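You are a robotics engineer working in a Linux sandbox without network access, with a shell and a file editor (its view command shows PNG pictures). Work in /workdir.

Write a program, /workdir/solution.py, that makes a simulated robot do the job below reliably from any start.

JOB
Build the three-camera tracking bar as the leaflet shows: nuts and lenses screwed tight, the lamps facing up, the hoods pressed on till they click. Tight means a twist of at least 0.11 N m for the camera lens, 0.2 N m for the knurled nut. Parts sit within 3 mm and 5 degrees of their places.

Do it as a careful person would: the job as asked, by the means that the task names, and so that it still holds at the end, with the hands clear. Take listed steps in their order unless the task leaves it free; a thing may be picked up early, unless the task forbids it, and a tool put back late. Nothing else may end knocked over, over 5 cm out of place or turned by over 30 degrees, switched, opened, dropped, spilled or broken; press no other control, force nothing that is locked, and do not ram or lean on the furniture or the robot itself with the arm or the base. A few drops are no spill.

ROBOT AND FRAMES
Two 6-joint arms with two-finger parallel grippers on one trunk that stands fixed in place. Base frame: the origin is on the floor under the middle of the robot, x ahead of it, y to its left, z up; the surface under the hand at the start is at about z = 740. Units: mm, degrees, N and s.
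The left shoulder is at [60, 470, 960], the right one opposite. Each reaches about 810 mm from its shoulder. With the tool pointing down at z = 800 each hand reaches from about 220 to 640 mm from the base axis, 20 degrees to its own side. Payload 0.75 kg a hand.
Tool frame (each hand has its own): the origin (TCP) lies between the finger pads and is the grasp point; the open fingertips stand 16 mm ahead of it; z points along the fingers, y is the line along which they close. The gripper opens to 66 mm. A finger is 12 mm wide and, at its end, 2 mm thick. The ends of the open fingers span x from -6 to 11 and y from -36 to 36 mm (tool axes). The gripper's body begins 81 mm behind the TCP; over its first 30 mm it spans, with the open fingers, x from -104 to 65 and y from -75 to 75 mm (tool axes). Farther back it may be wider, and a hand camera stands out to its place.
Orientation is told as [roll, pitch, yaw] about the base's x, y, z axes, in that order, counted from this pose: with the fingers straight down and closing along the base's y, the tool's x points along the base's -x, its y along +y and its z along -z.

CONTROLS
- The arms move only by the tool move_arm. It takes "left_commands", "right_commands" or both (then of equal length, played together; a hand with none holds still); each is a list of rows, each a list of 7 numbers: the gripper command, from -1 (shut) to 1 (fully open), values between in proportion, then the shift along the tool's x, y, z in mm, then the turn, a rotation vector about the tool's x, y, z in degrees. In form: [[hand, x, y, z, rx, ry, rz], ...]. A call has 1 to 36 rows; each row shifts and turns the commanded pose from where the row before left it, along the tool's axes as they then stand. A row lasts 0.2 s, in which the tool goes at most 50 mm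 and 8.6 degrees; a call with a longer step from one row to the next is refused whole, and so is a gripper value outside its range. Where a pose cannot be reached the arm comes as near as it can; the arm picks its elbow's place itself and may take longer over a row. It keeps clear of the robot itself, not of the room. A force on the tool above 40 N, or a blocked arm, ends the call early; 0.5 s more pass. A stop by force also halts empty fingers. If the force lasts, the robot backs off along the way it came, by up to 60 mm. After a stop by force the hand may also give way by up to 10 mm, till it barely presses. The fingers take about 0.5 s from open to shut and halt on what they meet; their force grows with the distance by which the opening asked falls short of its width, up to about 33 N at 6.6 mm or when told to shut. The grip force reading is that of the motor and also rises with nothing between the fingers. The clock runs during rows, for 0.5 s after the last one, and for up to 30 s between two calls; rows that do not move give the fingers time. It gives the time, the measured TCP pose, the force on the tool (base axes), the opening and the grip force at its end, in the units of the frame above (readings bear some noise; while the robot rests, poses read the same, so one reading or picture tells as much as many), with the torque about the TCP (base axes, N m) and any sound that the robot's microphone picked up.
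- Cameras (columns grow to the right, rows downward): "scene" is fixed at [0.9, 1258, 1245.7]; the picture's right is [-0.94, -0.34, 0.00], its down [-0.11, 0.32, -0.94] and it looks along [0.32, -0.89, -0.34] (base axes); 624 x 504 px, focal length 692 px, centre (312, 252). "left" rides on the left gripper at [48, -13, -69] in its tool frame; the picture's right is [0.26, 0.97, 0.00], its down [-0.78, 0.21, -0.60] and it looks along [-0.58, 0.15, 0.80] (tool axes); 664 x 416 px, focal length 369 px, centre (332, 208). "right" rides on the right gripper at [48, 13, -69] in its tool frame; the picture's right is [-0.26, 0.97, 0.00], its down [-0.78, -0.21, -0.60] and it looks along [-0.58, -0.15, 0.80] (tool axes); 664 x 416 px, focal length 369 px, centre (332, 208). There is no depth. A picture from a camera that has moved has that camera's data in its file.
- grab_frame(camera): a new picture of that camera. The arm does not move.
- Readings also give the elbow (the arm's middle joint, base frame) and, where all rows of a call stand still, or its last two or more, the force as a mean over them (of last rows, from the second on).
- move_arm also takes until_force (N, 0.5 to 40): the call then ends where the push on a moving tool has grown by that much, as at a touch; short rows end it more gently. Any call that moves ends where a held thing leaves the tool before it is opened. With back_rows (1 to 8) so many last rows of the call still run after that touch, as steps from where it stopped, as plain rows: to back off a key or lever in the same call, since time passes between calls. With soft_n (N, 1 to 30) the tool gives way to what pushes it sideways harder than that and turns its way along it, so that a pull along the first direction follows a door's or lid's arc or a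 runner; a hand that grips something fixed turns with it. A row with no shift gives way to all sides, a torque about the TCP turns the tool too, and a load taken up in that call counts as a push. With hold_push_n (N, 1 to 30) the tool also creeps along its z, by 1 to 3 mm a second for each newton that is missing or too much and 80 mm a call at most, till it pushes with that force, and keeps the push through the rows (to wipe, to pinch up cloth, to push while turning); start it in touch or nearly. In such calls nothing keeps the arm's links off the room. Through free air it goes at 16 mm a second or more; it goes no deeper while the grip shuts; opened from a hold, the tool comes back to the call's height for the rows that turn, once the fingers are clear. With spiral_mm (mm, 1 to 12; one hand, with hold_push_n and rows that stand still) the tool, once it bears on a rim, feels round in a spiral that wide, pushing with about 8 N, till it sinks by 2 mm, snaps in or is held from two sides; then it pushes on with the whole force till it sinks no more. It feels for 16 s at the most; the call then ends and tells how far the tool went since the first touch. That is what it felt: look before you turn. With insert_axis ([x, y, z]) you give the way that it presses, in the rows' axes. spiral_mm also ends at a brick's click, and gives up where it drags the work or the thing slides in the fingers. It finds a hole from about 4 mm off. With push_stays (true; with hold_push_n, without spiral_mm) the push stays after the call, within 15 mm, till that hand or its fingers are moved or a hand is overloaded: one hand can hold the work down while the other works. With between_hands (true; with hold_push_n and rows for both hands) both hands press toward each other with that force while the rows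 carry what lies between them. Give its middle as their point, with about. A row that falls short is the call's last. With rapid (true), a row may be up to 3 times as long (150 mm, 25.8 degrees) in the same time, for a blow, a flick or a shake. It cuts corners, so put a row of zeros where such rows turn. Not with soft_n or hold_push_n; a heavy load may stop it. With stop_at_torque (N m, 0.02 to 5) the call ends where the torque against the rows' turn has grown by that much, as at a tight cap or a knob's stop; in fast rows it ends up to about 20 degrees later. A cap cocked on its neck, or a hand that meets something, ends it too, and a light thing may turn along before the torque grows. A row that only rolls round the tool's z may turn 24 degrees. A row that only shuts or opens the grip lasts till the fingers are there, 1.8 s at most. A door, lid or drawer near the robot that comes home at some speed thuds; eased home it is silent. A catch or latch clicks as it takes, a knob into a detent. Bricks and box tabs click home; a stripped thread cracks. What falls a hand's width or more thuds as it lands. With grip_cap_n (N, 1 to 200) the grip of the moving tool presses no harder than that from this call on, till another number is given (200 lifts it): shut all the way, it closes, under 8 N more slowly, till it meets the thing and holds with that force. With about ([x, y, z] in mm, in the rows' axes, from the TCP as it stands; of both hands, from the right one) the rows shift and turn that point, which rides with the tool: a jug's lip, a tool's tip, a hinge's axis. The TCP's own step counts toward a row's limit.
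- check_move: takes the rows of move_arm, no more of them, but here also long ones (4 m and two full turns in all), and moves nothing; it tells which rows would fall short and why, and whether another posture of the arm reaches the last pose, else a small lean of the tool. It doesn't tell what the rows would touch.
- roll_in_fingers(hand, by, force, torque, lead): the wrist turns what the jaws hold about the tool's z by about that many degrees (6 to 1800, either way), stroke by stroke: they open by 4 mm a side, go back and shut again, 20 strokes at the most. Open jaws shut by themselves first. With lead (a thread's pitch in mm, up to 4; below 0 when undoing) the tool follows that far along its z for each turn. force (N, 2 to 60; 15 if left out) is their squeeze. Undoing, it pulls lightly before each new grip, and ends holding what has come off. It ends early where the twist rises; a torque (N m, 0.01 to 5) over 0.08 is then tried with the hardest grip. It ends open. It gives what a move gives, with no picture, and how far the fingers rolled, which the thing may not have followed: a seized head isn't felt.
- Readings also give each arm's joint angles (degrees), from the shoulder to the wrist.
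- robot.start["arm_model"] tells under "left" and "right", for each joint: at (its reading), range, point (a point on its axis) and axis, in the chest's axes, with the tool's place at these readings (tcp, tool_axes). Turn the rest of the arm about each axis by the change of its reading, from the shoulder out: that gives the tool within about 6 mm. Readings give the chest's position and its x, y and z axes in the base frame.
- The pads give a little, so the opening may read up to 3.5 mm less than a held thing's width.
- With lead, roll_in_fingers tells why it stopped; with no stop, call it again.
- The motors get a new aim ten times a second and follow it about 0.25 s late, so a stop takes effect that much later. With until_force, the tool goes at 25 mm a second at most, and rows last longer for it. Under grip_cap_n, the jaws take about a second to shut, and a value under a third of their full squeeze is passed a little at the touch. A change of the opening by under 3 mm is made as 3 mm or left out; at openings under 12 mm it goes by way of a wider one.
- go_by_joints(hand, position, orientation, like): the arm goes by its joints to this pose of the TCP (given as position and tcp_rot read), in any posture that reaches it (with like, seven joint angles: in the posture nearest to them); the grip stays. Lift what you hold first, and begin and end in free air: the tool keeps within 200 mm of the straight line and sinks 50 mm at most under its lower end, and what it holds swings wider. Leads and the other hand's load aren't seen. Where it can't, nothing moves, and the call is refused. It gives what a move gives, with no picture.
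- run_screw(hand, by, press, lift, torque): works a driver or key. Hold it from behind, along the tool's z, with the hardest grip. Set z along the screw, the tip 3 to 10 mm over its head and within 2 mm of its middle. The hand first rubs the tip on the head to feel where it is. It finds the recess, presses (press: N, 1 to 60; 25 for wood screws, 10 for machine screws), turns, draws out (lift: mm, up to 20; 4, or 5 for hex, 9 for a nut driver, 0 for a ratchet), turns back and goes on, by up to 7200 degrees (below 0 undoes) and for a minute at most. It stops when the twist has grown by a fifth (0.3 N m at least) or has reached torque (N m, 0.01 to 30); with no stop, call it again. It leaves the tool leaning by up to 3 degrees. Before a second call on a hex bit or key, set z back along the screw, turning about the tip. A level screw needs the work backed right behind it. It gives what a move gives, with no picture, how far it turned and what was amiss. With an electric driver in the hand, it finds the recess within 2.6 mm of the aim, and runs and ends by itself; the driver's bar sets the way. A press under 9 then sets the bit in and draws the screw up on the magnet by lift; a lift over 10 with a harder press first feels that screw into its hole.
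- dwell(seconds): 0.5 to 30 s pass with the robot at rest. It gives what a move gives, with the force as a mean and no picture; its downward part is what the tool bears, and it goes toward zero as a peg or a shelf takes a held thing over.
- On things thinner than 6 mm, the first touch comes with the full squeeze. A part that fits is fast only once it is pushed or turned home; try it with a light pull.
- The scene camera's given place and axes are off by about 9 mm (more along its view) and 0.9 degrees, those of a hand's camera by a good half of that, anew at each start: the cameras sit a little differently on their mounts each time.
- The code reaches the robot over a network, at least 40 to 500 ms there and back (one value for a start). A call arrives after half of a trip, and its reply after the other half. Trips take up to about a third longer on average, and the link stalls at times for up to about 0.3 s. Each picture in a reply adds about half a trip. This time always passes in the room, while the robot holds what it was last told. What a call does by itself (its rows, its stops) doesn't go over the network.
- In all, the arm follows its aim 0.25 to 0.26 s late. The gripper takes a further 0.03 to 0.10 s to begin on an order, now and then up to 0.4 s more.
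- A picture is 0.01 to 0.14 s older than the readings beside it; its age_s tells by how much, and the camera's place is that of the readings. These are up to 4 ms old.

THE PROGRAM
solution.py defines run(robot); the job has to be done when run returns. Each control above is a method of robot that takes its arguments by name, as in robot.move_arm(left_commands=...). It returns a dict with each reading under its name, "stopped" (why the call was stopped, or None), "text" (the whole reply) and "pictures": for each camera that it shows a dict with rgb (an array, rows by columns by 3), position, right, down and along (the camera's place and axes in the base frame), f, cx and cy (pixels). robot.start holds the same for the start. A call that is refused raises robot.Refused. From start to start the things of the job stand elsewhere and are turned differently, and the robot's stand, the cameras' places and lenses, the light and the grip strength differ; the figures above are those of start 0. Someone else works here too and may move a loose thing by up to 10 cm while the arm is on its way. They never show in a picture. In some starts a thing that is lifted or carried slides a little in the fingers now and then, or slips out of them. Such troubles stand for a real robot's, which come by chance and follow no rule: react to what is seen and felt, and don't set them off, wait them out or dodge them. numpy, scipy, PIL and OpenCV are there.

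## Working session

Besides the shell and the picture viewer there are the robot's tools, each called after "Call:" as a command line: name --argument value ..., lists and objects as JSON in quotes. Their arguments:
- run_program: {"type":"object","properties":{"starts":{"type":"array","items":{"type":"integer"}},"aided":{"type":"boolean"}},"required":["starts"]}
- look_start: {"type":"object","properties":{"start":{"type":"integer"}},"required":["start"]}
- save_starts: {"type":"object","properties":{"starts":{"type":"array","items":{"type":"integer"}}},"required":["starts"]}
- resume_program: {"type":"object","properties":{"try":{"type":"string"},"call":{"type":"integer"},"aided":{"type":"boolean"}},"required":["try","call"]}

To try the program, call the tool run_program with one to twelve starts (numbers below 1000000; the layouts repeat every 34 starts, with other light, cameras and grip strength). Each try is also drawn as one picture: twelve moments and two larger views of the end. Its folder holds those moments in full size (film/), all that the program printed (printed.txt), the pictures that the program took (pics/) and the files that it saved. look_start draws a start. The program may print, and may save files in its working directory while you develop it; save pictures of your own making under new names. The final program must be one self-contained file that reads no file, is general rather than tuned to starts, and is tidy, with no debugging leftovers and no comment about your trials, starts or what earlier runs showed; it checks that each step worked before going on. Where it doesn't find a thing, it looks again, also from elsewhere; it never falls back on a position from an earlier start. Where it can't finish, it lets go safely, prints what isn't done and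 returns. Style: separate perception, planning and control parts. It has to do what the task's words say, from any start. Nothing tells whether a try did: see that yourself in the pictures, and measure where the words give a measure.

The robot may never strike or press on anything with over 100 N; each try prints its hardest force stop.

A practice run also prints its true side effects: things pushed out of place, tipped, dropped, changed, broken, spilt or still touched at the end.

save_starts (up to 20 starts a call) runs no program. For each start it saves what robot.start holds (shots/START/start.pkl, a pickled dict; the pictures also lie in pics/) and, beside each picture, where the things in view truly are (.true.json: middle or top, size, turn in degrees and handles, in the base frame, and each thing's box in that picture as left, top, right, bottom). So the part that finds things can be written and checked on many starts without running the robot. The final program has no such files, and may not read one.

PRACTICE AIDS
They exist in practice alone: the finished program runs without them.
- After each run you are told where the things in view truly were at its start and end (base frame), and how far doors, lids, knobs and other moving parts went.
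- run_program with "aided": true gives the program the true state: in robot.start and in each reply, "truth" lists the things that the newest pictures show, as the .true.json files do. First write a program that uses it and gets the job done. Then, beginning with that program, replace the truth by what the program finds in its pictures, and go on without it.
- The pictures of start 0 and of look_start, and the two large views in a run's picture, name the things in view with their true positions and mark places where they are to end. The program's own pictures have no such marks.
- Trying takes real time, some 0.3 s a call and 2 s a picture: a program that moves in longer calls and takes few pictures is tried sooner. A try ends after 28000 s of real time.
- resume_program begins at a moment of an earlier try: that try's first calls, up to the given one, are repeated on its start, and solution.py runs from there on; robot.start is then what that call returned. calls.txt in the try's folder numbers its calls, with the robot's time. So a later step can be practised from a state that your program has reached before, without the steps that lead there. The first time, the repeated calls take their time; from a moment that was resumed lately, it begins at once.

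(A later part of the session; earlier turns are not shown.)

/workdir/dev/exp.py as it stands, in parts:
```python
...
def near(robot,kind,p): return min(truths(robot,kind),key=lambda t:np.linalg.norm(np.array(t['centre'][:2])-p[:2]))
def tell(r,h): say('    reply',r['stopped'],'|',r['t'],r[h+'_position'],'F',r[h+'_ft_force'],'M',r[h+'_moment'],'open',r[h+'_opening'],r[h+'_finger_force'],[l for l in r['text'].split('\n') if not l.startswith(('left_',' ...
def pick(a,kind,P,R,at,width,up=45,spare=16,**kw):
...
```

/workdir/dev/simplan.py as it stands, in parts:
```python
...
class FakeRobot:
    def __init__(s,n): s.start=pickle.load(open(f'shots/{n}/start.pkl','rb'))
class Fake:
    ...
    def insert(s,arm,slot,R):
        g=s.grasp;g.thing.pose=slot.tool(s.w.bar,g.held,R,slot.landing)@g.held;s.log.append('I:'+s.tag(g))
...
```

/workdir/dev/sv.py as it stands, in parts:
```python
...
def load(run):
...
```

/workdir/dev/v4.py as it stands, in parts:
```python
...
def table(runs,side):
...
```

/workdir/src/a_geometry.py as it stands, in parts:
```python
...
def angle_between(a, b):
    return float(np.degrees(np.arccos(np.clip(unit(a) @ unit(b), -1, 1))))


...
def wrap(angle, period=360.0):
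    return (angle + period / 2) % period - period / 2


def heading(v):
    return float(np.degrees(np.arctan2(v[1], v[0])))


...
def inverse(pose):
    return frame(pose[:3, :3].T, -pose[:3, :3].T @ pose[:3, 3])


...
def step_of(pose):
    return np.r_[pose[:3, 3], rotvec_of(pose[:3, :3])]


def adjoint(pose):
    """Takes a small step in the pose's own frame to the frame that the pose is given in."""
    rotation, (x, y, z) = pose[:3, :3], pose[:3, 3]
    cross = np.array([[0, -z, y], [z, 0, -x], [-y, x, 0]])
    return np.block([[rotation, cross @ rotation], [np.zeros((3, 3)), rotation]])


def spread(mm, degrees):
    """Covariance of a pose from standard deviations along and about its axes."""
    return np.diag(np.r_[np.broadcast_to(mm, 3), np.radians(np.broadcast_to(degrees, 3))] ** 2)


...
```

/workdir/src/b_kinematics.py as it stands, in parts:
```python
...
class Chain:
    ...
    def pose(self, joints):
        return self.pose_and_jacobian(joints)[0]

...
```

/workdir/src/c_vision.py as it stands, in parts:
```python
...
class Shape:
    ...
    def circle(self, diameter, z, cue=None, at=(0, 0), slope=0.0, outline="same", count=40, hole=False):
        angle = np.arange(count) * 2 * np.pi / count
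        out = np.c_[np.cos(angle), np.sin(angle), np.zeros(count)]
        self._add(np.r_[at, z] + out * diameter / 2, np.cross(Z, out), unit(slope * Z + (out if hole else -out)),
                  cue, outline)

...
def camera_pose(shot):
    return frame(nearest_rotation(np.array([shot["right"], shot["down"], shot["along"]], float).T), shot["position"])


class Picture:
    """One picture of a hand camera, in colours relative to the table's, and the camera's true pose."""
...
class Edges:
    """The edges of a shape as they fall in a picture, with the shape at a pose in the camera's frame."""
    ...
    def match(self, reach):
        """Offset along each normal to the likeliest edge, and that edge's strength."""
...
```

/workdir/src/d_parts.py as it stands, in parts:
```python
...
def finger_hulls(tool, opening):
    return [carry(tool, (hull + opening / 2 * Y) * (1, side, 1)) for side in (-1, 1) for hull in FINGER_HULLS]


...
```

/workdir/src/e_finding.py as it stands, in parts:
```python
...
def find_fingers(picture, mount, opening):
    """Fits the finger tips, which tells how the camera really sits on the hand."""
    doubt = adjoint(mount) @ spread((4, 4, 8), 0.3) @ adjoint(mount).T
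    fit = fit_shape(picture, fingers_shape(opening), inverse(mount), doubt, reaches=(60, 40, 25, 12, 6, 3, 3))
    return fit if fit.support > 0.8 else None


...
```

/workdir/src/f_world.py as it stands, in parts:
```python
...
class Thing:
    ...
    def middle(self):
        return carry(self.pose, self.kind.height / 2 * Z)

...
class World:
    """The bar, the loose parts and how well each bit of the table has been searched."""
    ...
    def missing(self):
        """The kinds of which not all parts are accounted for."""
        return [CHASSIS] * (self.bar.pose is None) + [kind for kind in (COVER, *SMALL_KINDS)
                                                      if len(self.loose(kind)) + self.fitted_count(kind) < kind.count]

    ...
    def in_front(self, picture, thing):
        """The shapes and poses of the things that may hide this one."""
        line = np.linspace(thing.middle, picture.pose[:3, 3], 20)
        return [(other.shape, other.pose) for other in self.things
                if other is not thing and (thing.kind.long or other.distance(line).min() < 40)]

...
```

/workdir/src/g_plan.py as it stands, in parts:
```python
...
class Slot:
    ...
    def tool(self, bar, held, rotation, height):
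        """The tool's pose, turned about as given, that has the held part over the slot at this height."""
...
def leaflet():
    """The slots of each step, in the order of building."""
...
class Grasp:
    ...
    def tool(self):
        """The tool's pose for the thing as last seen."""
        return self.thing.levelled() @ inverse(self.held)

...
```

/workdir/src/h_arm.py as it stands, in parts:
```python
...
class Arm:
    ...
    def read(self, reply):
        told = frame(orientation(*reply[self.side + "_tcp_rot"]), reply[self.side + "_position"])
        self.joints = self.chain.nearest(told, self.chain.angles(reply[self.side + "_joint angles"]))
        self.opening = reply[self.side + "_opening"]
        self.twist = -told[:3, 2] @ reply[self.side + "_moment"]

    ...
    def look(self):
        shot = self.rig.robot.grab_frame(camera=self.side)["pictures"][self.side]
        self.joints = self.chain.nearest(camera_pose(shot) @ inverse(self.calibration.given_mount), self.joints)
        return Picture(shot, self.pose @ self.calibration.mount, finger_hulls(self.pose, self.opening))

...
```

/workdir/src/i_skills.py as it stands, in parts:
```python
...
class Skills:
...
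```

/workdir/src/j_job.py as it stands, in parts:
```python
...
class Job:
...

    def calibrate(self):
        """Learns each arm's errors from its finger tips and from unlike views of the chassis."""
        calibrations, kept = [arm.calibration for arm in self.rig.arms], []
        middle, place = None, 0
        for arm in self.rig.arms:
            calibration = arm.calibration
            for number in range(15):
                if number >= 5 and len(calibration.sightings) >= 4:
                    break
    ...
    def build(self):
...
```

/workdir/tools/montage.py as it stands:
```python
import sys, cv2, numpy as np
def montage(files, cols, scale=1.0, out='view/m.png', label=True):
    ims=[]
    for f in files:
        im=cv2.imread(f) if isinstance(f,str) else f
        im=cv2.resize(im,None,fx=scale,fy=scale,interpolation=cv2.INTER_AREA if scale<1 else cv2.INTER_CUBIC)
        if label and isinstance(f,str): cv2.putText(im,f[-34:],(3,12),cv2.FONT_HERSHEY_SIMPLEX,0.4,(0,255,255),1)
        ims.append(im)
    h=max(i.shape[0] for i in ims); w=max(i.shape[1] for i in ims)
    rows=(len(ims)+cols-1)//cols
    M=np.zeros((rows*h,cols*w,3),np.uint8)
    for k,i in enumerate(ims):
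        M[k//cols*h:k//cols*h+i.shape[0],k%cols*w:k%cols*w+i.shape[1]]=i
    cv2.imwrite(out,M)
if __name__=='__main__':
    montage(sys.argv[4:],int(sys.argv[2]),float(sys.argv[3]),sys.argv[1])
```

```bash
cd /workdir; cat > tools/build.py <<'E'
"python tools/build.py [dev [RUN CALL]] -> solution.py"
import glob,re,sys
HEAD=open('/workdir/src/head.txt').read()
parts=[]
for f in sorted(glob.glob('/workdir/src/[a-z]_*.py')):
    lines=[l for l in open(f).read().split('\n') if not re.match(r'(from \S+ import|import) ',l)]
    parts.append('\n'.join(lines).strip('\n'))
text=HEAD+'\n\n'+'\n\n\n'.join(parts)+'\n'
if len(sys.argv)>1:
    text+='\n\nRESUME=%r\n'%(sys.argv[2:] or None)+open('/workdir/dev/hooks.py').read()
open('/workdir/solution.py','w').write(text);compile(text,'solution.py','exec');print(text.count('\n'),'lines')
E
cat > src/head.txt <<'E'
"""Builds the three-camera tracking bar.

Perception fits edge models of the parts to the hand cameras' pictures and keeps a model of the table.
Planning chooses grasps, places and routes in that model. Control moves the soft arms, corrects them by
sight, and checks each step. The job looks at the model anew before every move, so a part that was moved,
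or has slipped, is found again and dealt with like any other.
"""
import copy
import itertools

import cv2
import numpy as np
from scipy import ndimage, optimize
from scipy.spatial.transform import Rotation
E
cat > dev/hooks.py <<'E'
# ---- development hooks (not part of the final program) ----
import pickle as _pk, time as _time, traceback as _tb, os as _os
np.set_printoptions(precision=1,suppress=True,linewidth=220)
class _D: f=None;n=0;t=0;truth=[];pic=0;job=None;reply=None;t0=_time.time()
def say(*a):
    _D.f=_D.f or open('out.txt','w');print(*a,file=_D.f,flush=True)
class _Robot:
    def __init__(s,r): s.r=r;s.start=r.start;s.Refused=r.Refused
    def __getattr__(s,n):
        def f(**k):
            _D.n+=1;r=getattr(s.r,n)(**k);_D.t=r.get('t',_D.t)
            if n=='grab_frame': _D.truth=r.get('truth') or []
            else: _D.reply=r
            h=[l for l in r['text'].split('\n') if l.startswith('heard')]
            if h or r.get('stopped'): say('      !!',_D.n,h,(r.get('stopped') or '')[:160])
            return r
        return f
def _tr(thing):
    k=thing.kind.name.split()[-1];c=[t for t in _D.truth if t['name'].split()[-1]==k]
    if not c or thing.pose is None: return None
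    return min(c,key=lambda t:np.linalg.norm(np.array(t['centre'][:2])-thing.middle[:2]))
def _desc(thing):
    if thing.pose is None: return thing.kind.name+' lost'
    t=_tr(thing);s=f"{thing.kind.name.split()[-1]}{'' if thing.fresh else '(stale)'} s{getattr(thing,'support',0):.2f} {thing.middle} y{heading(thing.pose[:3,2 if thing.lying else 0]):.1f} t{thing.tilt:.1f}"
    return s+(f" |T {t['centre']} y{t['yaw']} t{t['tilt']}" if t else '')
def _snap(pic,tag,things):
    _D.pic+=1;im=(255*(pic.colour[...,::-1]*.72).clip(0,1)**.7).astype('uint8').copy();back=inverse(pic.pose)
    for th in things:
        if th.pose is None: continue
        e=Edges(pic,th.shape,back@th.pose,[(s,back@p) for s,p in _D.job.world.in_front(pic,th)])
        for p in e.pixels: cv2.circle(im,tuple(np.round(p*16).astype(int)),8,(0,255,255) if th.fresh else (255,0,255),-1,cv2.LINE_AA,4)
    cv2.putText(im,f'{_D.n} {tag}',(4,16),0,.55,(255,0,0),2);cv2.imwrite(f'd{_D.n:04d}.jpg',im)
def _wrap(cls,name,before=None,after=None):
    old=getattr(cls,name)
    def new(s,*a,**k):
        if before: before(s,*a,**k)
        r=old(s,*a,**k)
        if after: after(s,r,*a,**k)
        return r
    setattr(cls,name,new)
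_notice=World.notice
def _n(w,pic,held=None):
    before=list(w.things);_notice(w,pic,held);_D.last=pic
    for t in before:
        if t not in w.things: say('    - gone',_desc(t))
    for t in w.things:
        if t not in before: say('    + new',_desc(t))
World.notice=_n
_sight=sight
def sight(picture,shape,guess,*a,**k):
    f=_sight(picture,shape,guess,*a,**k);_D.fits.append((f.pose,f.support));return f
_D.fits=[]
_look=Skills.look
def _l(s,arm,*needed):
    _D.fits=[];_D.last=None
    try: _look(s,arm,*needed)
    finally:
        if _D.last is not None:
            for t in s.world.things:
                t.support=next((v for p,v in _D.fits if p is t.pose),0)
            shown=list(dict.fromkeys([*needed,*([arm.load] if arm.load else [])]))
            say(f'    look {_D.n} {arm.side[0]}',' ; '.join(map(_desc,shown)))
            b=s.world.bar
            for t in shown:
                if t is not b and b in shown and b.pose is not None:
                    r=inverse(b.pose)@t.pose;T,B=_tr(t),_tr(b);x=''
                    if T and B:
                        d=np.array(T['centre'])-B['centre'];x=f"T {b.pose[:3,:3].T[:2,:2]@d[:2]} {T['foot_top_z'][0]-740}"
                    say('         rel',r[:3,3],f'tilt {angle_between(r[:3,2],Z):.1f} yaw {wrap(heading(r[:3,0]),t.kind.period or 1e-3):.2f}',x,*(['held',arm.held[:3,3],f'open {arm.opening}'] if t is arm.load else []))
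            _snap(_D.last,_tb.extract_stack()[-2].name,s.world.things)
Skills.look=_l
def _force(a): return np.array(_D.reply[a.side+'_ft_force'])
_wrap(Skills,'make',lambda s,m:say(f'  MOVE {m.grasp.arm.side} {m.grasp.thing.kind.name} {m.grasp.thing.middle} lean {m.grasp.lean} twist {m.grasp.twist} yaw {heading(m.grasp.planned[:3,1])-90:.0f} ->',('slot',m.slot.x) if m.slot else 'drag' if m.drags else 'down',m.grasp.thing.at(m.tool@m.grasp.held).middle,f'yaw {heading(m.tool[:3,1])-90:.0f}'))
_wrap(Skills,'take',after=lambda s,r,g:say('    taken open',g.arm.opening,'off',step_of(inverse(g.tool())@g.arm.pose)[:3],'F',_force(g.arm)))
_wrap(Skills,'fasten',lambda s,p,slot:say('  FASTEN',p.kind.name,slot.x))
def _h(a):
    b=_D.job.world.bar
    return (inverse(b.pose)@a.pose@(a.held if a.load else np.eye(4)))[:3,3] if b.pose is not None else ''
_wrap(Arm,'press',lambda a,f:setattr(_D,'h',_h(a)),lambda a,r,f:say(f'      press {f}',_D.h,'->',_h(a),'F',_force(a)))
_wrap(Arm,'wiggle',after=lambda a,r,f,rad,l:say(f'      wiggle {rad} ->',_h(a),'F',_force(a)))
_wrap(Arm,'settle',lambda a,*x,**k:setattr(_D,'n0',_D.n),lambda a,r,g,*x,**k:say(f'      settle {_D.n-_D.n0} calls',a.pose[:3,3]-g[:3,3]))
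def _r(a,r,angle,*x,**k):
    if angle<0: say(f'      stroke {np.degrees(a.joints[5]):.0f} stop {r} twist {a.twist:.2f}',_h(a),'F',_force(a),a.opening)
    elif angle<STROKE: _D.tw.append(round(float(a.twist),2))
_wrap(Arm,'roll_to',after=_r)
_wrap(Skills,'tighten',lambda *a:setattr(_D,'tw',[]),lambda s,r,a,slot:say('      tighten',r,_D.tw[:8],'net',[round(x-y,2) for x,y in zip(_D.tw[8:],_D.tw)]))
_SHARED={k.name:k for k in (CHASSIS,COVER,*SMALL_KINDS)};_SHARED.update({k.name+'.s':k.shape for k in list(_SHARED.values())})
class _P(_pk.Pickler):
    def persistent_id(s,o):
        if isinstance(o,_Robot): return 'robot'
        if isinstance(o,type) and globals().get(o.__name__) is o and o.__module__==Job.__module__: return 'class '+o.__name__
        return next((k for k,v in _SHARED.items() if v is o),None) if isinstance(o,(Kind,Shape)) else None
def _adv(job,slots):
    say(f'== call {_D.n} t {_D.t:.0f} real {_time.time()-_D.t0:.0f} step {slots[0].kind.name} x{len(slots)} missing',[k.name for k in job.world.missing()])
    _os.makedirs('state',exist_ok=True)
    with open(f'state/{_D.n}.pkl','wb') as f: _P(f).dump(job)
_wrap(Job,'advance',_adv)
_wrap(Job,'recover',lambda j:say('  SETBACK',_tb.format_exc().strip().split('\n')[-1][:200]))
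def _cal(j,r):
    for a in j.rig.arms: say('cal',a.side,len(a.calibration.finger_fits),[(f.count,round(f.support,2),p) for _,f,p in a.calibration.sightings],np.degrees(a.calibration.offsets),a.calibration.values[6:9])
_wrap(Job,'calibrate',after=_cal)
_run=run
def run(robot):
    robot=_Robot(robot)
    try:
        if RESUME:
            class U(_pk.Unpickler):
                def persistent_load(s,k): return robot if k=='robot' else globals()[k[6:]] if k.startswith('class ') else _SHARED[k]
            job=U(open(f'/workdir/runs/{RESUME[0]}/state/{RESUME[1]}.pkl','rb')).load();_D.job=job;_D.n=int(RESUME[1])
            for a,b in zip(sum(job.steps,[]),sum(leaflet(),[])): a.__dict__.update(b.__dict__)
            Job.__init__=lambda s,r:setattr(s,'__dict__',job.__dict__);Job.calibrate=lambda s:None
        else: _wrap(Job,'__init__',after=lambda j,r,x:setattr(_D,'job',j))
        _run(robot)
    except BaseException:
        say(_tb.format_exc());raise
    finally: say(f'END calls {_D.n} t {_D.t:.0f} real {_time.time()-_D.t0:.0f}')
E
python tools/build.py dev; python -c "
import solution; print('ok')"
```

```text
2216 lines
ok
```

Call:
run_program --starts '[0,2]' --aided true

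```text
start 0: the program ran to its end; ended at 24 s after 12 calls; force stops 0; side effects: none; picture: runs/028_start0/film.png
truly, at the start (base frame, mm): tracker chassis middle [424.0, 107.0, 770.0], turned -91.0 degrees; tracker cover middle [542.0, 121.0, 758.0], turned 87.0 degrees; tracker camera middle [404.0, 374.0, 758.0], turned -39.0 degrees; lamp ring middle [590.0, -131.0, 745.0], turned 26.0 degrees; tracker camera middle [615.0, 406.0, 758.0], turned -26.0 degrees; lamp ring middle [282.0, -210.0, 745.0], turned 139.0 degrees; tracker camera middle [643.0, 161.0, 758.0], turned 141.0 degrees; lamp ring middle [421.0, -179.0, 745.0], turned -154.0 degrees; camera lens middle [515.0, 410.0, 754.0], turned -10.0 degrees; lens hood middle [327.0, -50.0, 758.0], turned 59.0 degrees; camera lens middle [327.0, 534.0, 754.0], turned 178.0 degrees; lens hood middle [522.0, -312.0, 758.0], turned 26.0 degrees; camera lens middle [324.0, 156.0, 754.0], turned -124.0 degrees; lens hood middle [385.0, -335.0, 758.0], turned -90.0 degrees; knurled nut middle [299.0, 31.0, 748.0], turned 46.0 degrees; knurled nut middle [341.0, 329.0, 748.0], turned -160.0 degrees
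truly, at the end (base frame, mm): tracker chassis middle [424.0, 107.0, 770.0], turned -91.0 degrees; tracker cover middle [542.0, 121.0, 758.0], turned 87.0 degrees; tracker camera middle [404.0, 374.0, 758.0], turned -39.0 degrees; lamp ring middle [590.0, -131.0, 745.0], turned 26.0 degrees; tracker camera middle [615.0, 406.0, 758.0], turned -26.0 degrees; lamp ring middle [282.0, -210.0, 745.0], turned 139.0 degrees; tracker camera middle [643.0, 161.0, 758.0], turned 141.0 degrees; lamp ring middle [421.0, -179.0, 745.0], turned -154.0 degrees; camera lens middle [515.0, 410.0, 754.0], turned -10.0 degrees; lens hood middle [327.0, -50.0, 758.0], turned 59.0 degrees; camera lens middle [327.0, 534.0, 754.0], turned 178.0 degrees; lens hood middle [522.0, -312.0, 758.0], turned 26.0 degrees; camera lens middle [324.0, 156.0, 754.0], turned -124.0 degrees; lens hood middle [385.0, -335.0, 758.0], turned -90.0 degrees; knurled nut middle [299.0, 31.0, 748.0], turned 46.0 degrees; knurled nut middle [341.0, 329.0, 748.0], turned -160.0 degrees
Giving up: the left camera finds no chassis.
Not fitted: camera, camera, camera, cover, nut, nut, lens, lens, lens, lamp ring, lamp ring, lamp ring, hood, hood, hood.

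start 2: the program ran to its end; ended at 24 s after 12 calls; force stops 0; side effects: none; picture: runs/028_start2/film.png
truly, at the start (base frame, mm): tracker chassis middle [455.0, -57.0, 770.0], turned -95.0 degrees; tracker cover middle [555.0, -50.0, 758.0], turned -90.0 degrees; tracker camera middle [283.0, 220.0, 758.0], turned 180.0 degrees; lamp ring middle [320.0, -294.0, 745.0], turned -156.0 degrees; tracker camera middle [675.0, 205.0, 758.0], turned -179.0 degrees; lamp ring middle [314.0, -165.0, 745.0], turned -58.0 degrees; tracker camera middle [462.0, 283.0, 758.0], turned 131.0 degrees; lamp ring middle [495.0, -541.0, 745.0], turned 177.0 degrees; camera lens middle [346.0, 429.0, 754.0], turned -119.0 degrees; lens hood middle [378.0, -428.0, 758.0], turned -35.0 degrees; camera lens middle [465.0, 208.0, 754.0], turned 37.0 degrees; lens hood middle [404.0, -314.0, 758.0], turned -93.0 degrees; camera lens middle [535.0, 225.0, 754.0], turned 106.0 degrees; lens hood middle [509.0, -342.0, 758.0], turned -46.0 degrees; knurled nut middle [311.0, 89.0, 748.0], turned 1.0 degrees; knurled nut middle [631.0, 133.0, 748.0], turned -100.0 degrees
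truly, at the end (base frame, mm): tracker chassis middle [455.0, -57.0, 770.0], turned -95.0 degrees; tracker cover middle [555.0, -50.0, 758.0], turned -90.0 degrees; tracker camera middle [283.0, 220.0, 758.0], turned 180.0 degrees; lamp ring middle [320.0, -294.0, 745.0], turned -156.0 degrees; tracker camera middle [675.0, 205.0, 758.0], turned -179.0 degrees; lamp ring middle [314.0, -165.0, 745.0], turned -58.0 degrees; tracker camera middle [462.0, 283.0, 758.0], turned 131.0 degrees; lamp ring middle [495.0, -541.0, 745.0], turned 177.0 degrees; camera lens middle [346.0, 429.0, 754.0], turned -119.0 degrees; lens hood middle [378.0, -428.0, 758.0], turned -35.0 degrees; camera lens middle [465.0, 208.0, 754.0], turned 37.0 degrees; lens hood middle [404.0, -314.0, 758.0], turned -93.0 degrees; camera lens middle [535.0, 225.0, 754.0], turned 106.0 degrees; lens hood middle [509.0, -342.0, 758.0], turned -46.0 degrees; knurled nut middle [311.0, 89.0, 748.0], turned 1.0 degrees; knurled nut middle [631.0, 133.0, 748.0], turned -100.0 degrees
Giving up: the left camera finds no chassis.
Not fitted: camera, camera, camera, cover, nut, nut, lens, lens, lens, lamp ring, lamp ring, lamp ring, hood, hood, hood.
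```

```bash
cd /workdir; python - <<'E'
p='src/e_finding.py';s=open(p).read()
s=s.replace('''    doubt = adjoint(mount) @ spread((4, 4, 8), 0.3) @ adjoint(mount).T
''','''    picture = copy.copy(picture)
    picture.free = np.ones_like(picture.free)
    doubt = adjoint(mount) @ spread((4, 4, 8), 0.3) @ adjoint(mount).T
''')
open(p,'w').write(s)
p='src/a_geometry.py';s=open(p).read();open(p,'w').write("import copy\n"+s)
E
cd dev; cat > /tmp/t.py <<'E'
import sys;sys.path.insert(0,'/workdir/dev')
from simplan import *
for n in range(0,36,2):
    job=Job(FakeRobot(n));out=[]
    for a in job.rig.arms:
        sh=job.rig.robot.start['pictures'][a.side];p=Picture(sh,camera_pose(sh),finger_hulls(a.pose,66));f=find_fingers(p,a.calibration.given_mount,66)
        out.append(f and (round(f.support,2),step_of(inverse(a.calibration.given_mount)@inverse(f.pose))[:3]))
    print(n,out)
E
python /tmp/t.py; cd ..; python tools/build.py dev
```

```text
0 [(0.88, array([-1.31, -5.68,  0.85])), (0.96, array([-3.22, -4.82, -3.25]))]
2 [(0.97, array([-0.77, -3.84, -8.15])), (0.93, array([-2.36, -0.13,  2.01]))]
4 [(0.9, array([  0.87,   5.94, -16.74])), (0.97, array([-1.65, -2.02,  5.6 ]))]
6 [(0.97, array([-0.03,  3.07, -8.92])), (0.98, array([1.02, 1.01, 7.34]))]
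8 [(0.93, array([-2.05,  0.2 ,  0.58])), (0.96, array([-1.99,  6.49, -1.45]))]
10 [(0.92, array([ 4.96,  1.04, -2.12])), (0.96, array([ 2.06, -6.39, -8.84]))]
12 [(0.93, array([-1.62,  3.25,  5.5 ])), (0.94, array([ 1.09, -1.3 ,  6.46]))]
14 [(0.98, array([-2.19,  1.45, -0.76])), (0.98, array([ 0.1 , -7.59, -9.22]))]
16 [(0.95, array([ 3.14, -4.46,  5.87])), (0.98, array([ 5.06,  0.89, -2.67]))]
18 [(0.89, array([ 5.89, -6.23,  7.91])), (0.99, array([-2.06,  1.72, -1.85]))]
20 [(0.92, array([-0.41,  2.51,  4.79])), (0.94, array([-1.91, -0.76,  9.51]))]
22 [(0.9, array([ 4.51,  0.76, -9.21])), (0.93, array([ 1.11, -2.06, -9.55]))]
24 [(0.98, array([ 3.51, -2.3 ,  4.52])), (0.96, array([ 1.92, -8.45, 10.5 ]))]
26 [(0.95, array([-2.74, -4.5 ,  6.17])), (0.95, array([-1.33, -0.83, -6.56]))]
28 [(0.9, array([1.01, 0.84, 6.46])), (0.94, array([ 6.57,  3.45, -5.49]))]
30 [(0.96, array([-2.56,  6.23, -3.51])), (0.97, array([ 2.92, -1.8 , -6.16]))]
32 [(0.94, array([ 1.21, -4.21,  3.34])), (0.96, array([ 0.41, -4.77, -8.91]))]
34 [(0.89, array([ 0.42, -6.  ,  9.52])), (0.97, array([-0.84, -2.11, -3.18]))]
2218 lines
```

Call:
run_program --starts '[0,2]' --aided true

```text
start 0: the program ran to its end; ended at 2279 s after 1114 calls; force stops 0; side effects: none; picture: runs/029_start0/film.png
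truly, at the start (base frame, mm): tracker chassis middle [424.0, 107.0, 770.0], turned -91.0 degrees; tracker cover middle [542.0, 121.0, 758.0], turned 87.0 degrees; tracker camera middle [404.0, 374.0, 758.0], turned -39.0 degrees; lamp ring middle [590.0, -131.0, 745.0], turned 26.0 degrees; tracker camera middle [615.0, 406.0, 758.0], turned -26.0 degrees; lamp ring middle [282.0, -210.0, 745.0], turned 139.0 degrees; tracker camera middle [643.0, 161.0, 758.0], turned 141.0 degrees; lamp ring middle [421.0, -179.0, 745.0], turned -154.0 degrees; camera lens middle [515.0, 410.0, 754.0], turned -10.0 degrees; lens hood middle [327.0, -50.0, 758.0], turned 59.0 degrees; camera lens middle [327.0, 534.0, 754.0], turned 178.0 degrees; lens hood middle [522.0, -312.0, 758.0], turned 26.0 degrees; camera lens middle [324.0, 156.0, 754.0], turned -124.0 degrees; lens hood middle [385.0, -335.0, 758.0], turned -90.0 degrees; knurled nut middle [299.0, 31.0, 748.0], turned 46.0 degrees; knurled nut middle [341.0, 329.0, 748.0], turned -160.0 degrees
truly, at the end (base frame, mm): tracker chassis middle [420.0, 146.0, 770.0], turned -91.0 degrees; tracker cover middle [542.0, 121.0, 758.0], turned 87.0 degrees; tracker camera middle [272.0, 436.0, 758.0], turned -40.0 degrees; tracker camera middle [615.0, 406.0, 758.0], turned -26.0 degrees; lamp ring middle [282.0, -210.0, 745.0], turned 139.0 degrees; tracker camera middle [643.0, 161.0, 758.0], turned 141.0 degrees; lamp ring middle [421.0, -179.0, 745.0], turned -154.0 degrees; camera lens middle [515.0, 410.0, 754.0], turned -10.0 degrees; lens hood middle [327.0, -50.0, 758.0], turned 59.0 degrees; camera lens middle [327.0, 534.0, 754.0], turned 178.0 degrees; lens hood middle [522.0, -312.0, 758.0], turned 26.0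 degrees; camera lens middle [324.0, 156.0, 754.0], turned -124.0 degrees; lens hood middle [385.0, -335.0, 758.0], turned -90.0 degrees; knurled nut middle [299.0, 31.0, 748.0], turned 46.0 degrees; knurled nut middle [341.0, 329.0, 748.0], turned -160.0 degrees
is not seen where it should be.
Trying anew: the chassis is not seen where it should be.
Trying anew: the chassis is not seen where it should be.
Trying anew: the chassis is not seen where it should be.
Trying anew: the camera is not seen where it should be.
Trying anew: the chassis is not seen where it should be.
Trying anew: the chassis is not seen where it should be.
Trying anew: the chassis is not seen where it should be.
Trying anew: the camera is not seen where it should be.
Trying anew: the chassis is not seen where it should be.
Trying anew: the chassis is not seen where it should be.
Trying anew: the chassis is not seen where it should be.
Trying anew: the camera is not seen where it should be.
Trying anew: the chassis is not seen where it should be.
Trying anew: the camera is not seen where it should be.
Trying anew: the chassis is not seen where it should be.
Trying anew: the chassis is not seen where it should be.
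Trying anew: the camera is not seen where it should be.
Trying anew: the camera is not seen where it should be.
Trying anew: the camera is not seen where it should be.
Trying anew: the camera is not seen where it should be.
Trying anew: the camera is not seen where it should be.
Trying anew: the camera is not seen where it should be.
Trying anew: the camera is not seen where it should be.
Trying anew: the camera is not seen where it should be.
Trying anew: the camera is not seen where it should be.
Trying anew: the chassis is not seen where it should be.
Trying anew: the camera is not seen where it should be.
Trying anew: the camera is not seen where it should be.
Trying anew: the chassis is not seen where it should be.
Trying anew: the chassis is not seen where it should be.
Trying anew: the chassis is not seen where it should be.
Trying anew: the chassis is not seen where it should be.
Trying anew: the camera is not seen where it should be.
Trying anew: the camera is not seen where it should be.
Trying anew: the chassis is not seen where it should be.
Trying anew: the chassis is not seen where it should be.
Trying anew: the chassis is not seen where it should be.
Trying anew: the chassis is not seen where it should be.
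Trying anew: the chassis is not seen where it should be.
Trying anew: the camera is not seen where it should be.
Trying anew: the chassis is not seen where it should be.
Giving up: too many tries.
Not fitted: camera, camera, camera, cover, nut, nut, lens, lens, lens, lamp ring, lamp ring, lamp ring, hood, hood, hood.

start 2: the program ran to its end; ended at 2359 s after 1157 calls; force stops 0; side effects: none; picture: runs/029_start2/film.png
truly, at the start (base frame, mm): tracker chassis middle [455.0, -57.0, 770.0], turned -95.0 degrees; tracker cover middle [555.0, -50.0, 758.0], turned -90.0 degrees; tracker camera middle [283.0, 220.0, 758.0], turned 180.0 degrees; lamp ring middle [320.0, -294.0, 745.0], turned -156.0 degrees; tracker camera middle [675.0, 205.0, 758.0], turned -179.0 degrees; lamp ring middle [314.0, -165.0, 745.0], turned -58.0 degrees; tracker camera middle [462.0, 283.0, 758.0], turned 131.0 degrees; lamp ring middle [495.0, -541.0, 745.0], turned 177.0 degrees; camera lens middle [346.0, 429.0, 754.0], turned -119.0 degrees; lens hood middle [378.0, -428.0, 758.0], turned -35.0 degrees; camera lens middle [465.0, 208.0, 754.0], turned 37.0 degrees; lens hood middle [404.0, -314.0, 758.0], turned -93.0 degrees; camera lens middle [535.0, 225.0, 754.0], turned 106.0 degrees; lens hood middle [509.0, -342.0, 758.0], turned -46.0 degrees; knurled nut middle [311.0, 89.0, 748.0], turned 1.0 degrees; knurled nut middle [631.0, 133.0, 748.0], turned -100.0 degrees
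truly, at the end (base frame, mm): tracker chassis middle [437.0, -48.0, 770.0], turned -90.0 degrees; tracker cover middle [533.0, -59.0, 758.0], turned -90.0 degrees; tracker camera middle [437.0, -208.0, 769.0], turned 180.0 degrees; lamp ring middle [320.0, -294.0, 745.0], turned -156.0 degrees; tracker camera middle [438.0, 112.0, 769.0], turned 179.0 degrees; lamp ring middle [314.0, -165.0, 745.0], turned -58.0 degrees; tracker camera middle [437.0, -48.0, 769.0], turned 90.0 degrees; lamp ring middle [495.0, -541.0, 745.0], turned 177.0 degrees; camera lens middle [346.0, 429.0, 754.0], turned -119.0 degrees; lens hood middle [378.0, -428.0, 758.0], turned -35.0 degrees; camera lens middle [465.0, 208.0, 754.0], turned 37.0 degrees; lens hood middle [404.0, -314.0, 758.0], turned -93.0 degrees; camera lens middle [535.0, 225.0, 754.0], turned 106.0 degrees; lens hood middle [509.0, -342.0, 758.0], turned -46.0 degrees; knurled nut middle [311.0, 89.0, 748.0], turned 1.0 degrees; knurled nut middle [631.0, 133.0, 748.0], turned -100.0 degrees
Trying anew: the camera is not seen where it should be.
Trying anew: the chassis is not seen where it should be.
Trying anew: the chassis is not seen where it should be.
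Trying anew: the chassis is not seen where it should be.
Trying anew: the chassis is not seen where it should be.
Trying anew: the chassis is not seen where it should be.
Trying anew: the chassis is not seen where it should be.
Trying anew: the chassis is not seen where it should be.
Trying anew: the chassis is not seen where it should be.
Trying anew: the chassis is not seen where it should be.
Trying anew: the chassis is not seen where it should be.
Trying anew: the chassis is not seen where it should be.
Trying anew: the chassis is not seen where it should be.
Trying anew: the chassis is not seen where it should be.
Trying anew: the chassis is not seen where it should be.
Trying anew: the chassis is not seen where it should be.
Trying anew: the chassis is not seen where it should be.
Trying anew: the chassis is not seen where it should be.
Trying anew: the chassis is not seen where it should be.
Trying anew: the chassis is not seen where it should be.
Giving up: too many tries.
Not fitted: cover, nut, nut, lens, lens, lens, lamp ring, lamp ring, lamp ring, hood, hood, hood.
```

```bash
cd /workdir; head -60 runs/029_start0/out.txt | cut -c1-260; tail -1 runs/029_start0/out.txt
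```

```text
    + new chassis s0.00 [422.2 108.4 747.5] y89.3 t0.1 |T [424.0, 107.0, 770.0] y-91.0 t0
    + new cover s0.00 [540.9 121.6 754.5] y86.9 t0.1 |T [542.0, 121.0, 758.0] y87.0 t0
    + new lens s0.00 [514.  410.6 753.3] y-11.4 t90.0 |T [515.0, 410.0, 754.0] y-10.0 t90
    + new camera s0.00 [638.3 160.4 758.7] y50.2 t0.0 |T [643.0, 161.0, 758.0] y141.0 t0
    + new camera s0.00 [404.2 372.9 758.2] y51.2 t0.0 |T [404.0, 374.0, 758.0] y-39.0 t0
    + new camera s0.00 [611.6 402.6 758.5] y64.4 t0.1 |T [615.0, 406.0, 758.0] y-26.0 t0
    + new nut s0.00 [341.2 328.2 748. ] y0.4 t0.1 |T [341.0, 329.0, 748.0] y-160.0 t0
    + new hood s0.00 [326.6 -48.6 758.4] y0.4 t0.1 |T [327.0, -50.0, 758.0] y59.0 t0
    + new lens s0.00 [323.4 157.  753.3] y-125.1 t90.0 |T [324.0, 156.0, 754.0] y-124.0 t90
    + new nut s0.00 [298.4  32.1 748. ] y-3.4 t0.0 |T [299.0, 31.0, 748.0] y46.0 t0
    + new ring s0.00 [ 418.6 -179.7  744.8] y-8.5 t0.0 |T [421.0, -179.0, 745.0] y-154.0 t0
    + new ring s0.00 [ 589.6 -130.8  744.8] y4.0 t0.0 |T [590.0, -131.0, 745.0] y26.0 t0
cal left 3 [(636, 0.98, 0), (349, 1.0, 0), (302, 1.0, 0), (449, 1.0, 0), (596, 0.91, 0)] [ 0.   0.1 -0.3 -0.  -0.   1.9] [-1.2 -5.7  0.9]
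cal right 3 [(744, 1.0, 0), (364, 0.99, 0), (290, 1.0, 0), (440, 1.0, 0), (652, 0.93, 0)] [ 0.6  0.3 -0.5 -1.  -0.4 -0.8] [-3.3 -4.7 -3.3]
== call 22 t 44 real 59 step camera x3 missing ['hood', 'lamp ring', 'lens']
    + new hood s0.00 [ 386.7 -332.1  757.2] y3.4 t0.0 |T [385.0, -335.0, 758.0] y-90.0 t0
    + new hood s0.00 [ 524.8 -309.5  757.2] y-0.1 t0.1 |T [522.0, -312.0, 758.0] y26.0 t0
    look 24 r 
== call 24 t 53 real 68 step camera x3 missing ['lamp ring', 'lens']
    look 27 l 
== call 27 t 60 real 75 step camera x3 missing ['lamp ring', 'lens']
    look 30 r 
== call 30 t 66 real 82 step camera x3 missing ['lamp ring', 'lens']
    + new ring s0.00 [ 281.5 -207.8  744.7] y-0.1 t0.0 |T [282.0, -210.0, 745.0] y139.0 t0
    look 32 r 
== call 32 t 69 real 85 step camera x3 missing ['lens']
    + new lens s0.00 [327.  533.  754.4] y178.8 t90.0 |T [327.0, 534.0, 754.0] y178.0 t90
    look 35 l 
== call 35 t 75 real 92 step camera x3 missing []
  MOVE left camera [404.2 372.9 758.2] lean 20 twist 0 yaw -39 -> ('slot', -160.0) [421.7 -51.7 769.9] yaw -91
    look 37 l camera s0.94 [405.6 373.8 757.7] y51.4 t0.2 |T [404.0, 374.0, 758.0] y-39.0 t0
      settle 1 calls [-0.2 -0.4  0.1]
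    taken open 33.0 off [-1.3  0.3 -0. ] F [-3.2  0.5  0.7]
    look 42 l chassis lost ; camera(stale) s0.00 [423.8 -42.8 782.7] y-0.9 t2.1 |T [422.0, -45.0, 782.0] y-91.0 t2
  SETBACK <run_path>.Setback: the chassis is not seen where it should be
== call 43 t 94 real 112 step camera x3 missing ['chassis']
    look 45 l camera(stale) s0.00 [316.8 111.8 953.9] y66.5 t35.7 |T [317.0, 111.0, 952.0] y-23.0 t35
== call 45 t 98 real 118 step camera x3 missing ['chassis']
    look 47 l camera(stale) s0.00 [302.4 196.5 950.9] y7.0 t15.6 |T [301.0, 194.0, 950.0] y-83.0 t16
== call 47 t 102 real 124 step camera x3 missing ['chassis']
    look 49 l camera s0.66 [400.2 189.1 948.3] y16.6 t14.9 |T [399.0, 187.0, 948.0] y-73.0 t15
== call 49 t 105 real 129 step camera x3 missing ['chassis']
    look 52 r 
== call 52 t 113 real 140 step camera x3 missing ['chassis']
    + new chassis s0.99 [423.3 108.4 747.5] y89.2 t0.2 |T [424.0, 107.0, 770.0] y-91.0 t0
    look 55 l camera s0.80 [503.7 187.1 943.9] y24.7 t15.7 |T [503.0, 185.0, 944.0] y-65.0 t16
== call 55 t 121 real 153 step camera x3 missing []
    look 57 l camera s0.70 [404.1 374.1 781.6] y51.1 t1.1 |T [402.0, 374.0, 783.0] y-39.0 t1
      press 3 [266.4  22.9   0.5] -> [266.7  24.5  -0.5] F [-0.6 -0.8  3.5]
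    look 63 l camera s0.90 [401.1 377.5 757.3] y51.5 t0.2 |T [400.0, 377.0, 758.0] y-38.0 t0
== call 63 t 135 real 171 step camera x3 missing []
  MOVE left camera [401.1 377.5 757.3] lean 20 twist 0 yaw -38 -> ('slot', -160.0) [421.3 -51.5 769.9] yaw -91
    look 65 l camera s0.87 [401.6 377.  757.1] y53.4 t0.1 |T [400.0, 377.0, 758.0] y-38.0 t0
      settle 1 calls [0.5 0.3 0.5]
    taken open 33.0 off [-2.4  0.1 -0.2] F [-2.8  1.9  2.1]
    look 70 l chassis lost ; camera(stale) s0.00 [422.2 -42.9 784.7] y-1.0 t1.8 |T [420.0, -46.0, 785.0] y-92.0 t2
  SETBACK <run_path>.Setback: the chassis is not seen where it should be
== call 71 t 151 real 190 step camera x3 missing ['chassis']
    look 73 l camera s0.67 [318.2 111.9 955.5] y66.4 t34.7 |T [318.0, 111.0, 954.0] y-24.0 t35
== call 73 t 155 real 195 step camera x3 missing ['chassis']
END calls 1114 t 2279 real 2913
```

```bash
cd /workdir; grep -n "SETBACK" -B4 runs/029_start2/out.txt | head -40 | cut -c1-240; python tools/montage.py view/m.png 2 1 runs/029_start0/d0042.jpg runs/029_start0/d0045.jpg runs/029_start0/d0057.jpg runs/029_start0/d0037.jpg
```

```text
104-  MOVE left camera [671.4 206.  757.9] lean 40 twist 0 yaw 2 -> down [580.9 320.  758.5] yaw 0
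105-    - gone camera(stale) s0.00 [671.4 206.  757.9] y1.9 t0.1 |T [742.0, 223.0, 758.0] y178.0 t0
106-    + new camera s0.00 [732.4 226.7 758.4] y4.8 t0.1 |T [742.0, 223.0, 758.0] y178.0 t0
107-    look 148 l camera(stale) s0.00 [671.4 206.  757.9] y1.9 t0.1 |T [742.0, 223.0, 758.0] y178.0 t0
108:  SETBACK <run_path>.Setback: the camera is not seen where it should be
--
148-    look 203 r cover s0.94 [533.7 -59.4 756.8] y88.9 t0.1 |T [532.0, -62.0, 758.0] y-91.0 t0
149-      settle 2 calls [-0.   0.9 -0.8]
150-    taken open 57.8 off [-0.6 -0.4  1.4] F [-14.5 -10.5   2.3]
151-    look 209 r chassis lost ; cover s0.84 [500.4 -49.9 812. ] y89.6 t0.8 |T [499.0, -52.0, 814.0] y-90.0 t1
152:  SETBACK <run_path>.Setback: the chassis is not seen where it should be
--
202-    look 282 r cover s0.95 [532.7 -59.8 756.8] y89.6 t0.1 |T [531.0, -62.0, 758.0] y-90.0 t0
203-      settle 2 calls [ -1.4  -2.  -11.3]
204-    taken open 57.8 off [6.8 1.3 8.8] F [4.4 4.  0.3]
205-    look 288 r chassis lost ; cover s0.84 [499.  -48.5 816.5] y90.0 t1.1 |T [497.0, -51.0, 818.0] y-90.0 t1
206:  SETBACK <run_path>.Setback: the chassis is not seen where it should be
--
254-    look 352 r cover s0.94 [534.  -58.9 756.9] y89.9 t0.1 |T [533.0, -61.0, 758.0] y-90.0 t0
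255-      settle 1 calls [-0.2  0.5 -0.4]
256-    taken open 57.8 off [-0.2  0.1  0.5] F [-8.3 -6.8  3.3]
257-    look 357 r chassis lost ; cover s0.86 [501.8 -47.4 810. ] y89.6 t1.1 |T [500.0, -50.0, 811.0] y-90.0 t1
258:  SETBACK <run_path>.Setback: the chassis is not seen where it should be
--
290-    look 398 r cover s0.81 [516.9 -56.8 756.9] y89.5 t0.1 |T [515.0, -59.0, 758.0] y-90.0 t0
291-      settle 2 calls [-0.2  0.4 -1.4]
292-    taken open 57.8 off [0.3 0.1 1.4] F [5.6 4.5 5.7]
293-    look 404 r chassis lost ; cover s0.79 [502.5 -46.6 818.6] y90.0 t0.2 |T [501.0, -49.0, 820.0] y-90.0 t0
294:  SETBACK <run_path>.Setback: the chassis is not seen where it should be
--
328-    look 449 r cover s0.88 [518.8 -56.1 756.7] y89.5 t0.1 |T [517.0, -58.0, 758.0] y-90.0 t0
329-      settle 1 calls [-1.   0.2 -1. ]
330-    taken open 57.8 off [0.3 0.8 1.1] F [-5.6 -5.9  2.5]
331-    look 454 r chassis lost ; cover s0.85 [501.  -49.4 813.4] y89.6 t1.4 |T [499.0, -52.0, 815.0] y-90.0 t1
332:  SETBACK <run_path>.Setback: the chassis is not seen where it should be
--
364-    look 495 r cover s0.92 [522.3 -54.2 756.8] y89.3 t0.1 |T [521.0, -57.0, 758.0] y-91.0 t0
365-      settle 1 calls [-0.2  0.7  0.2]
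366-    taken open 57.8 off [-0.7  0.1  0.2] F [-2.1 -4.3  4. ]
367-    look 500 r chassis lost ; cover s0.85 [501.3 -49.  813.4] y89.7 t1.2 |T [500.0, -51.0, 815.0] y-90.0 t1
```

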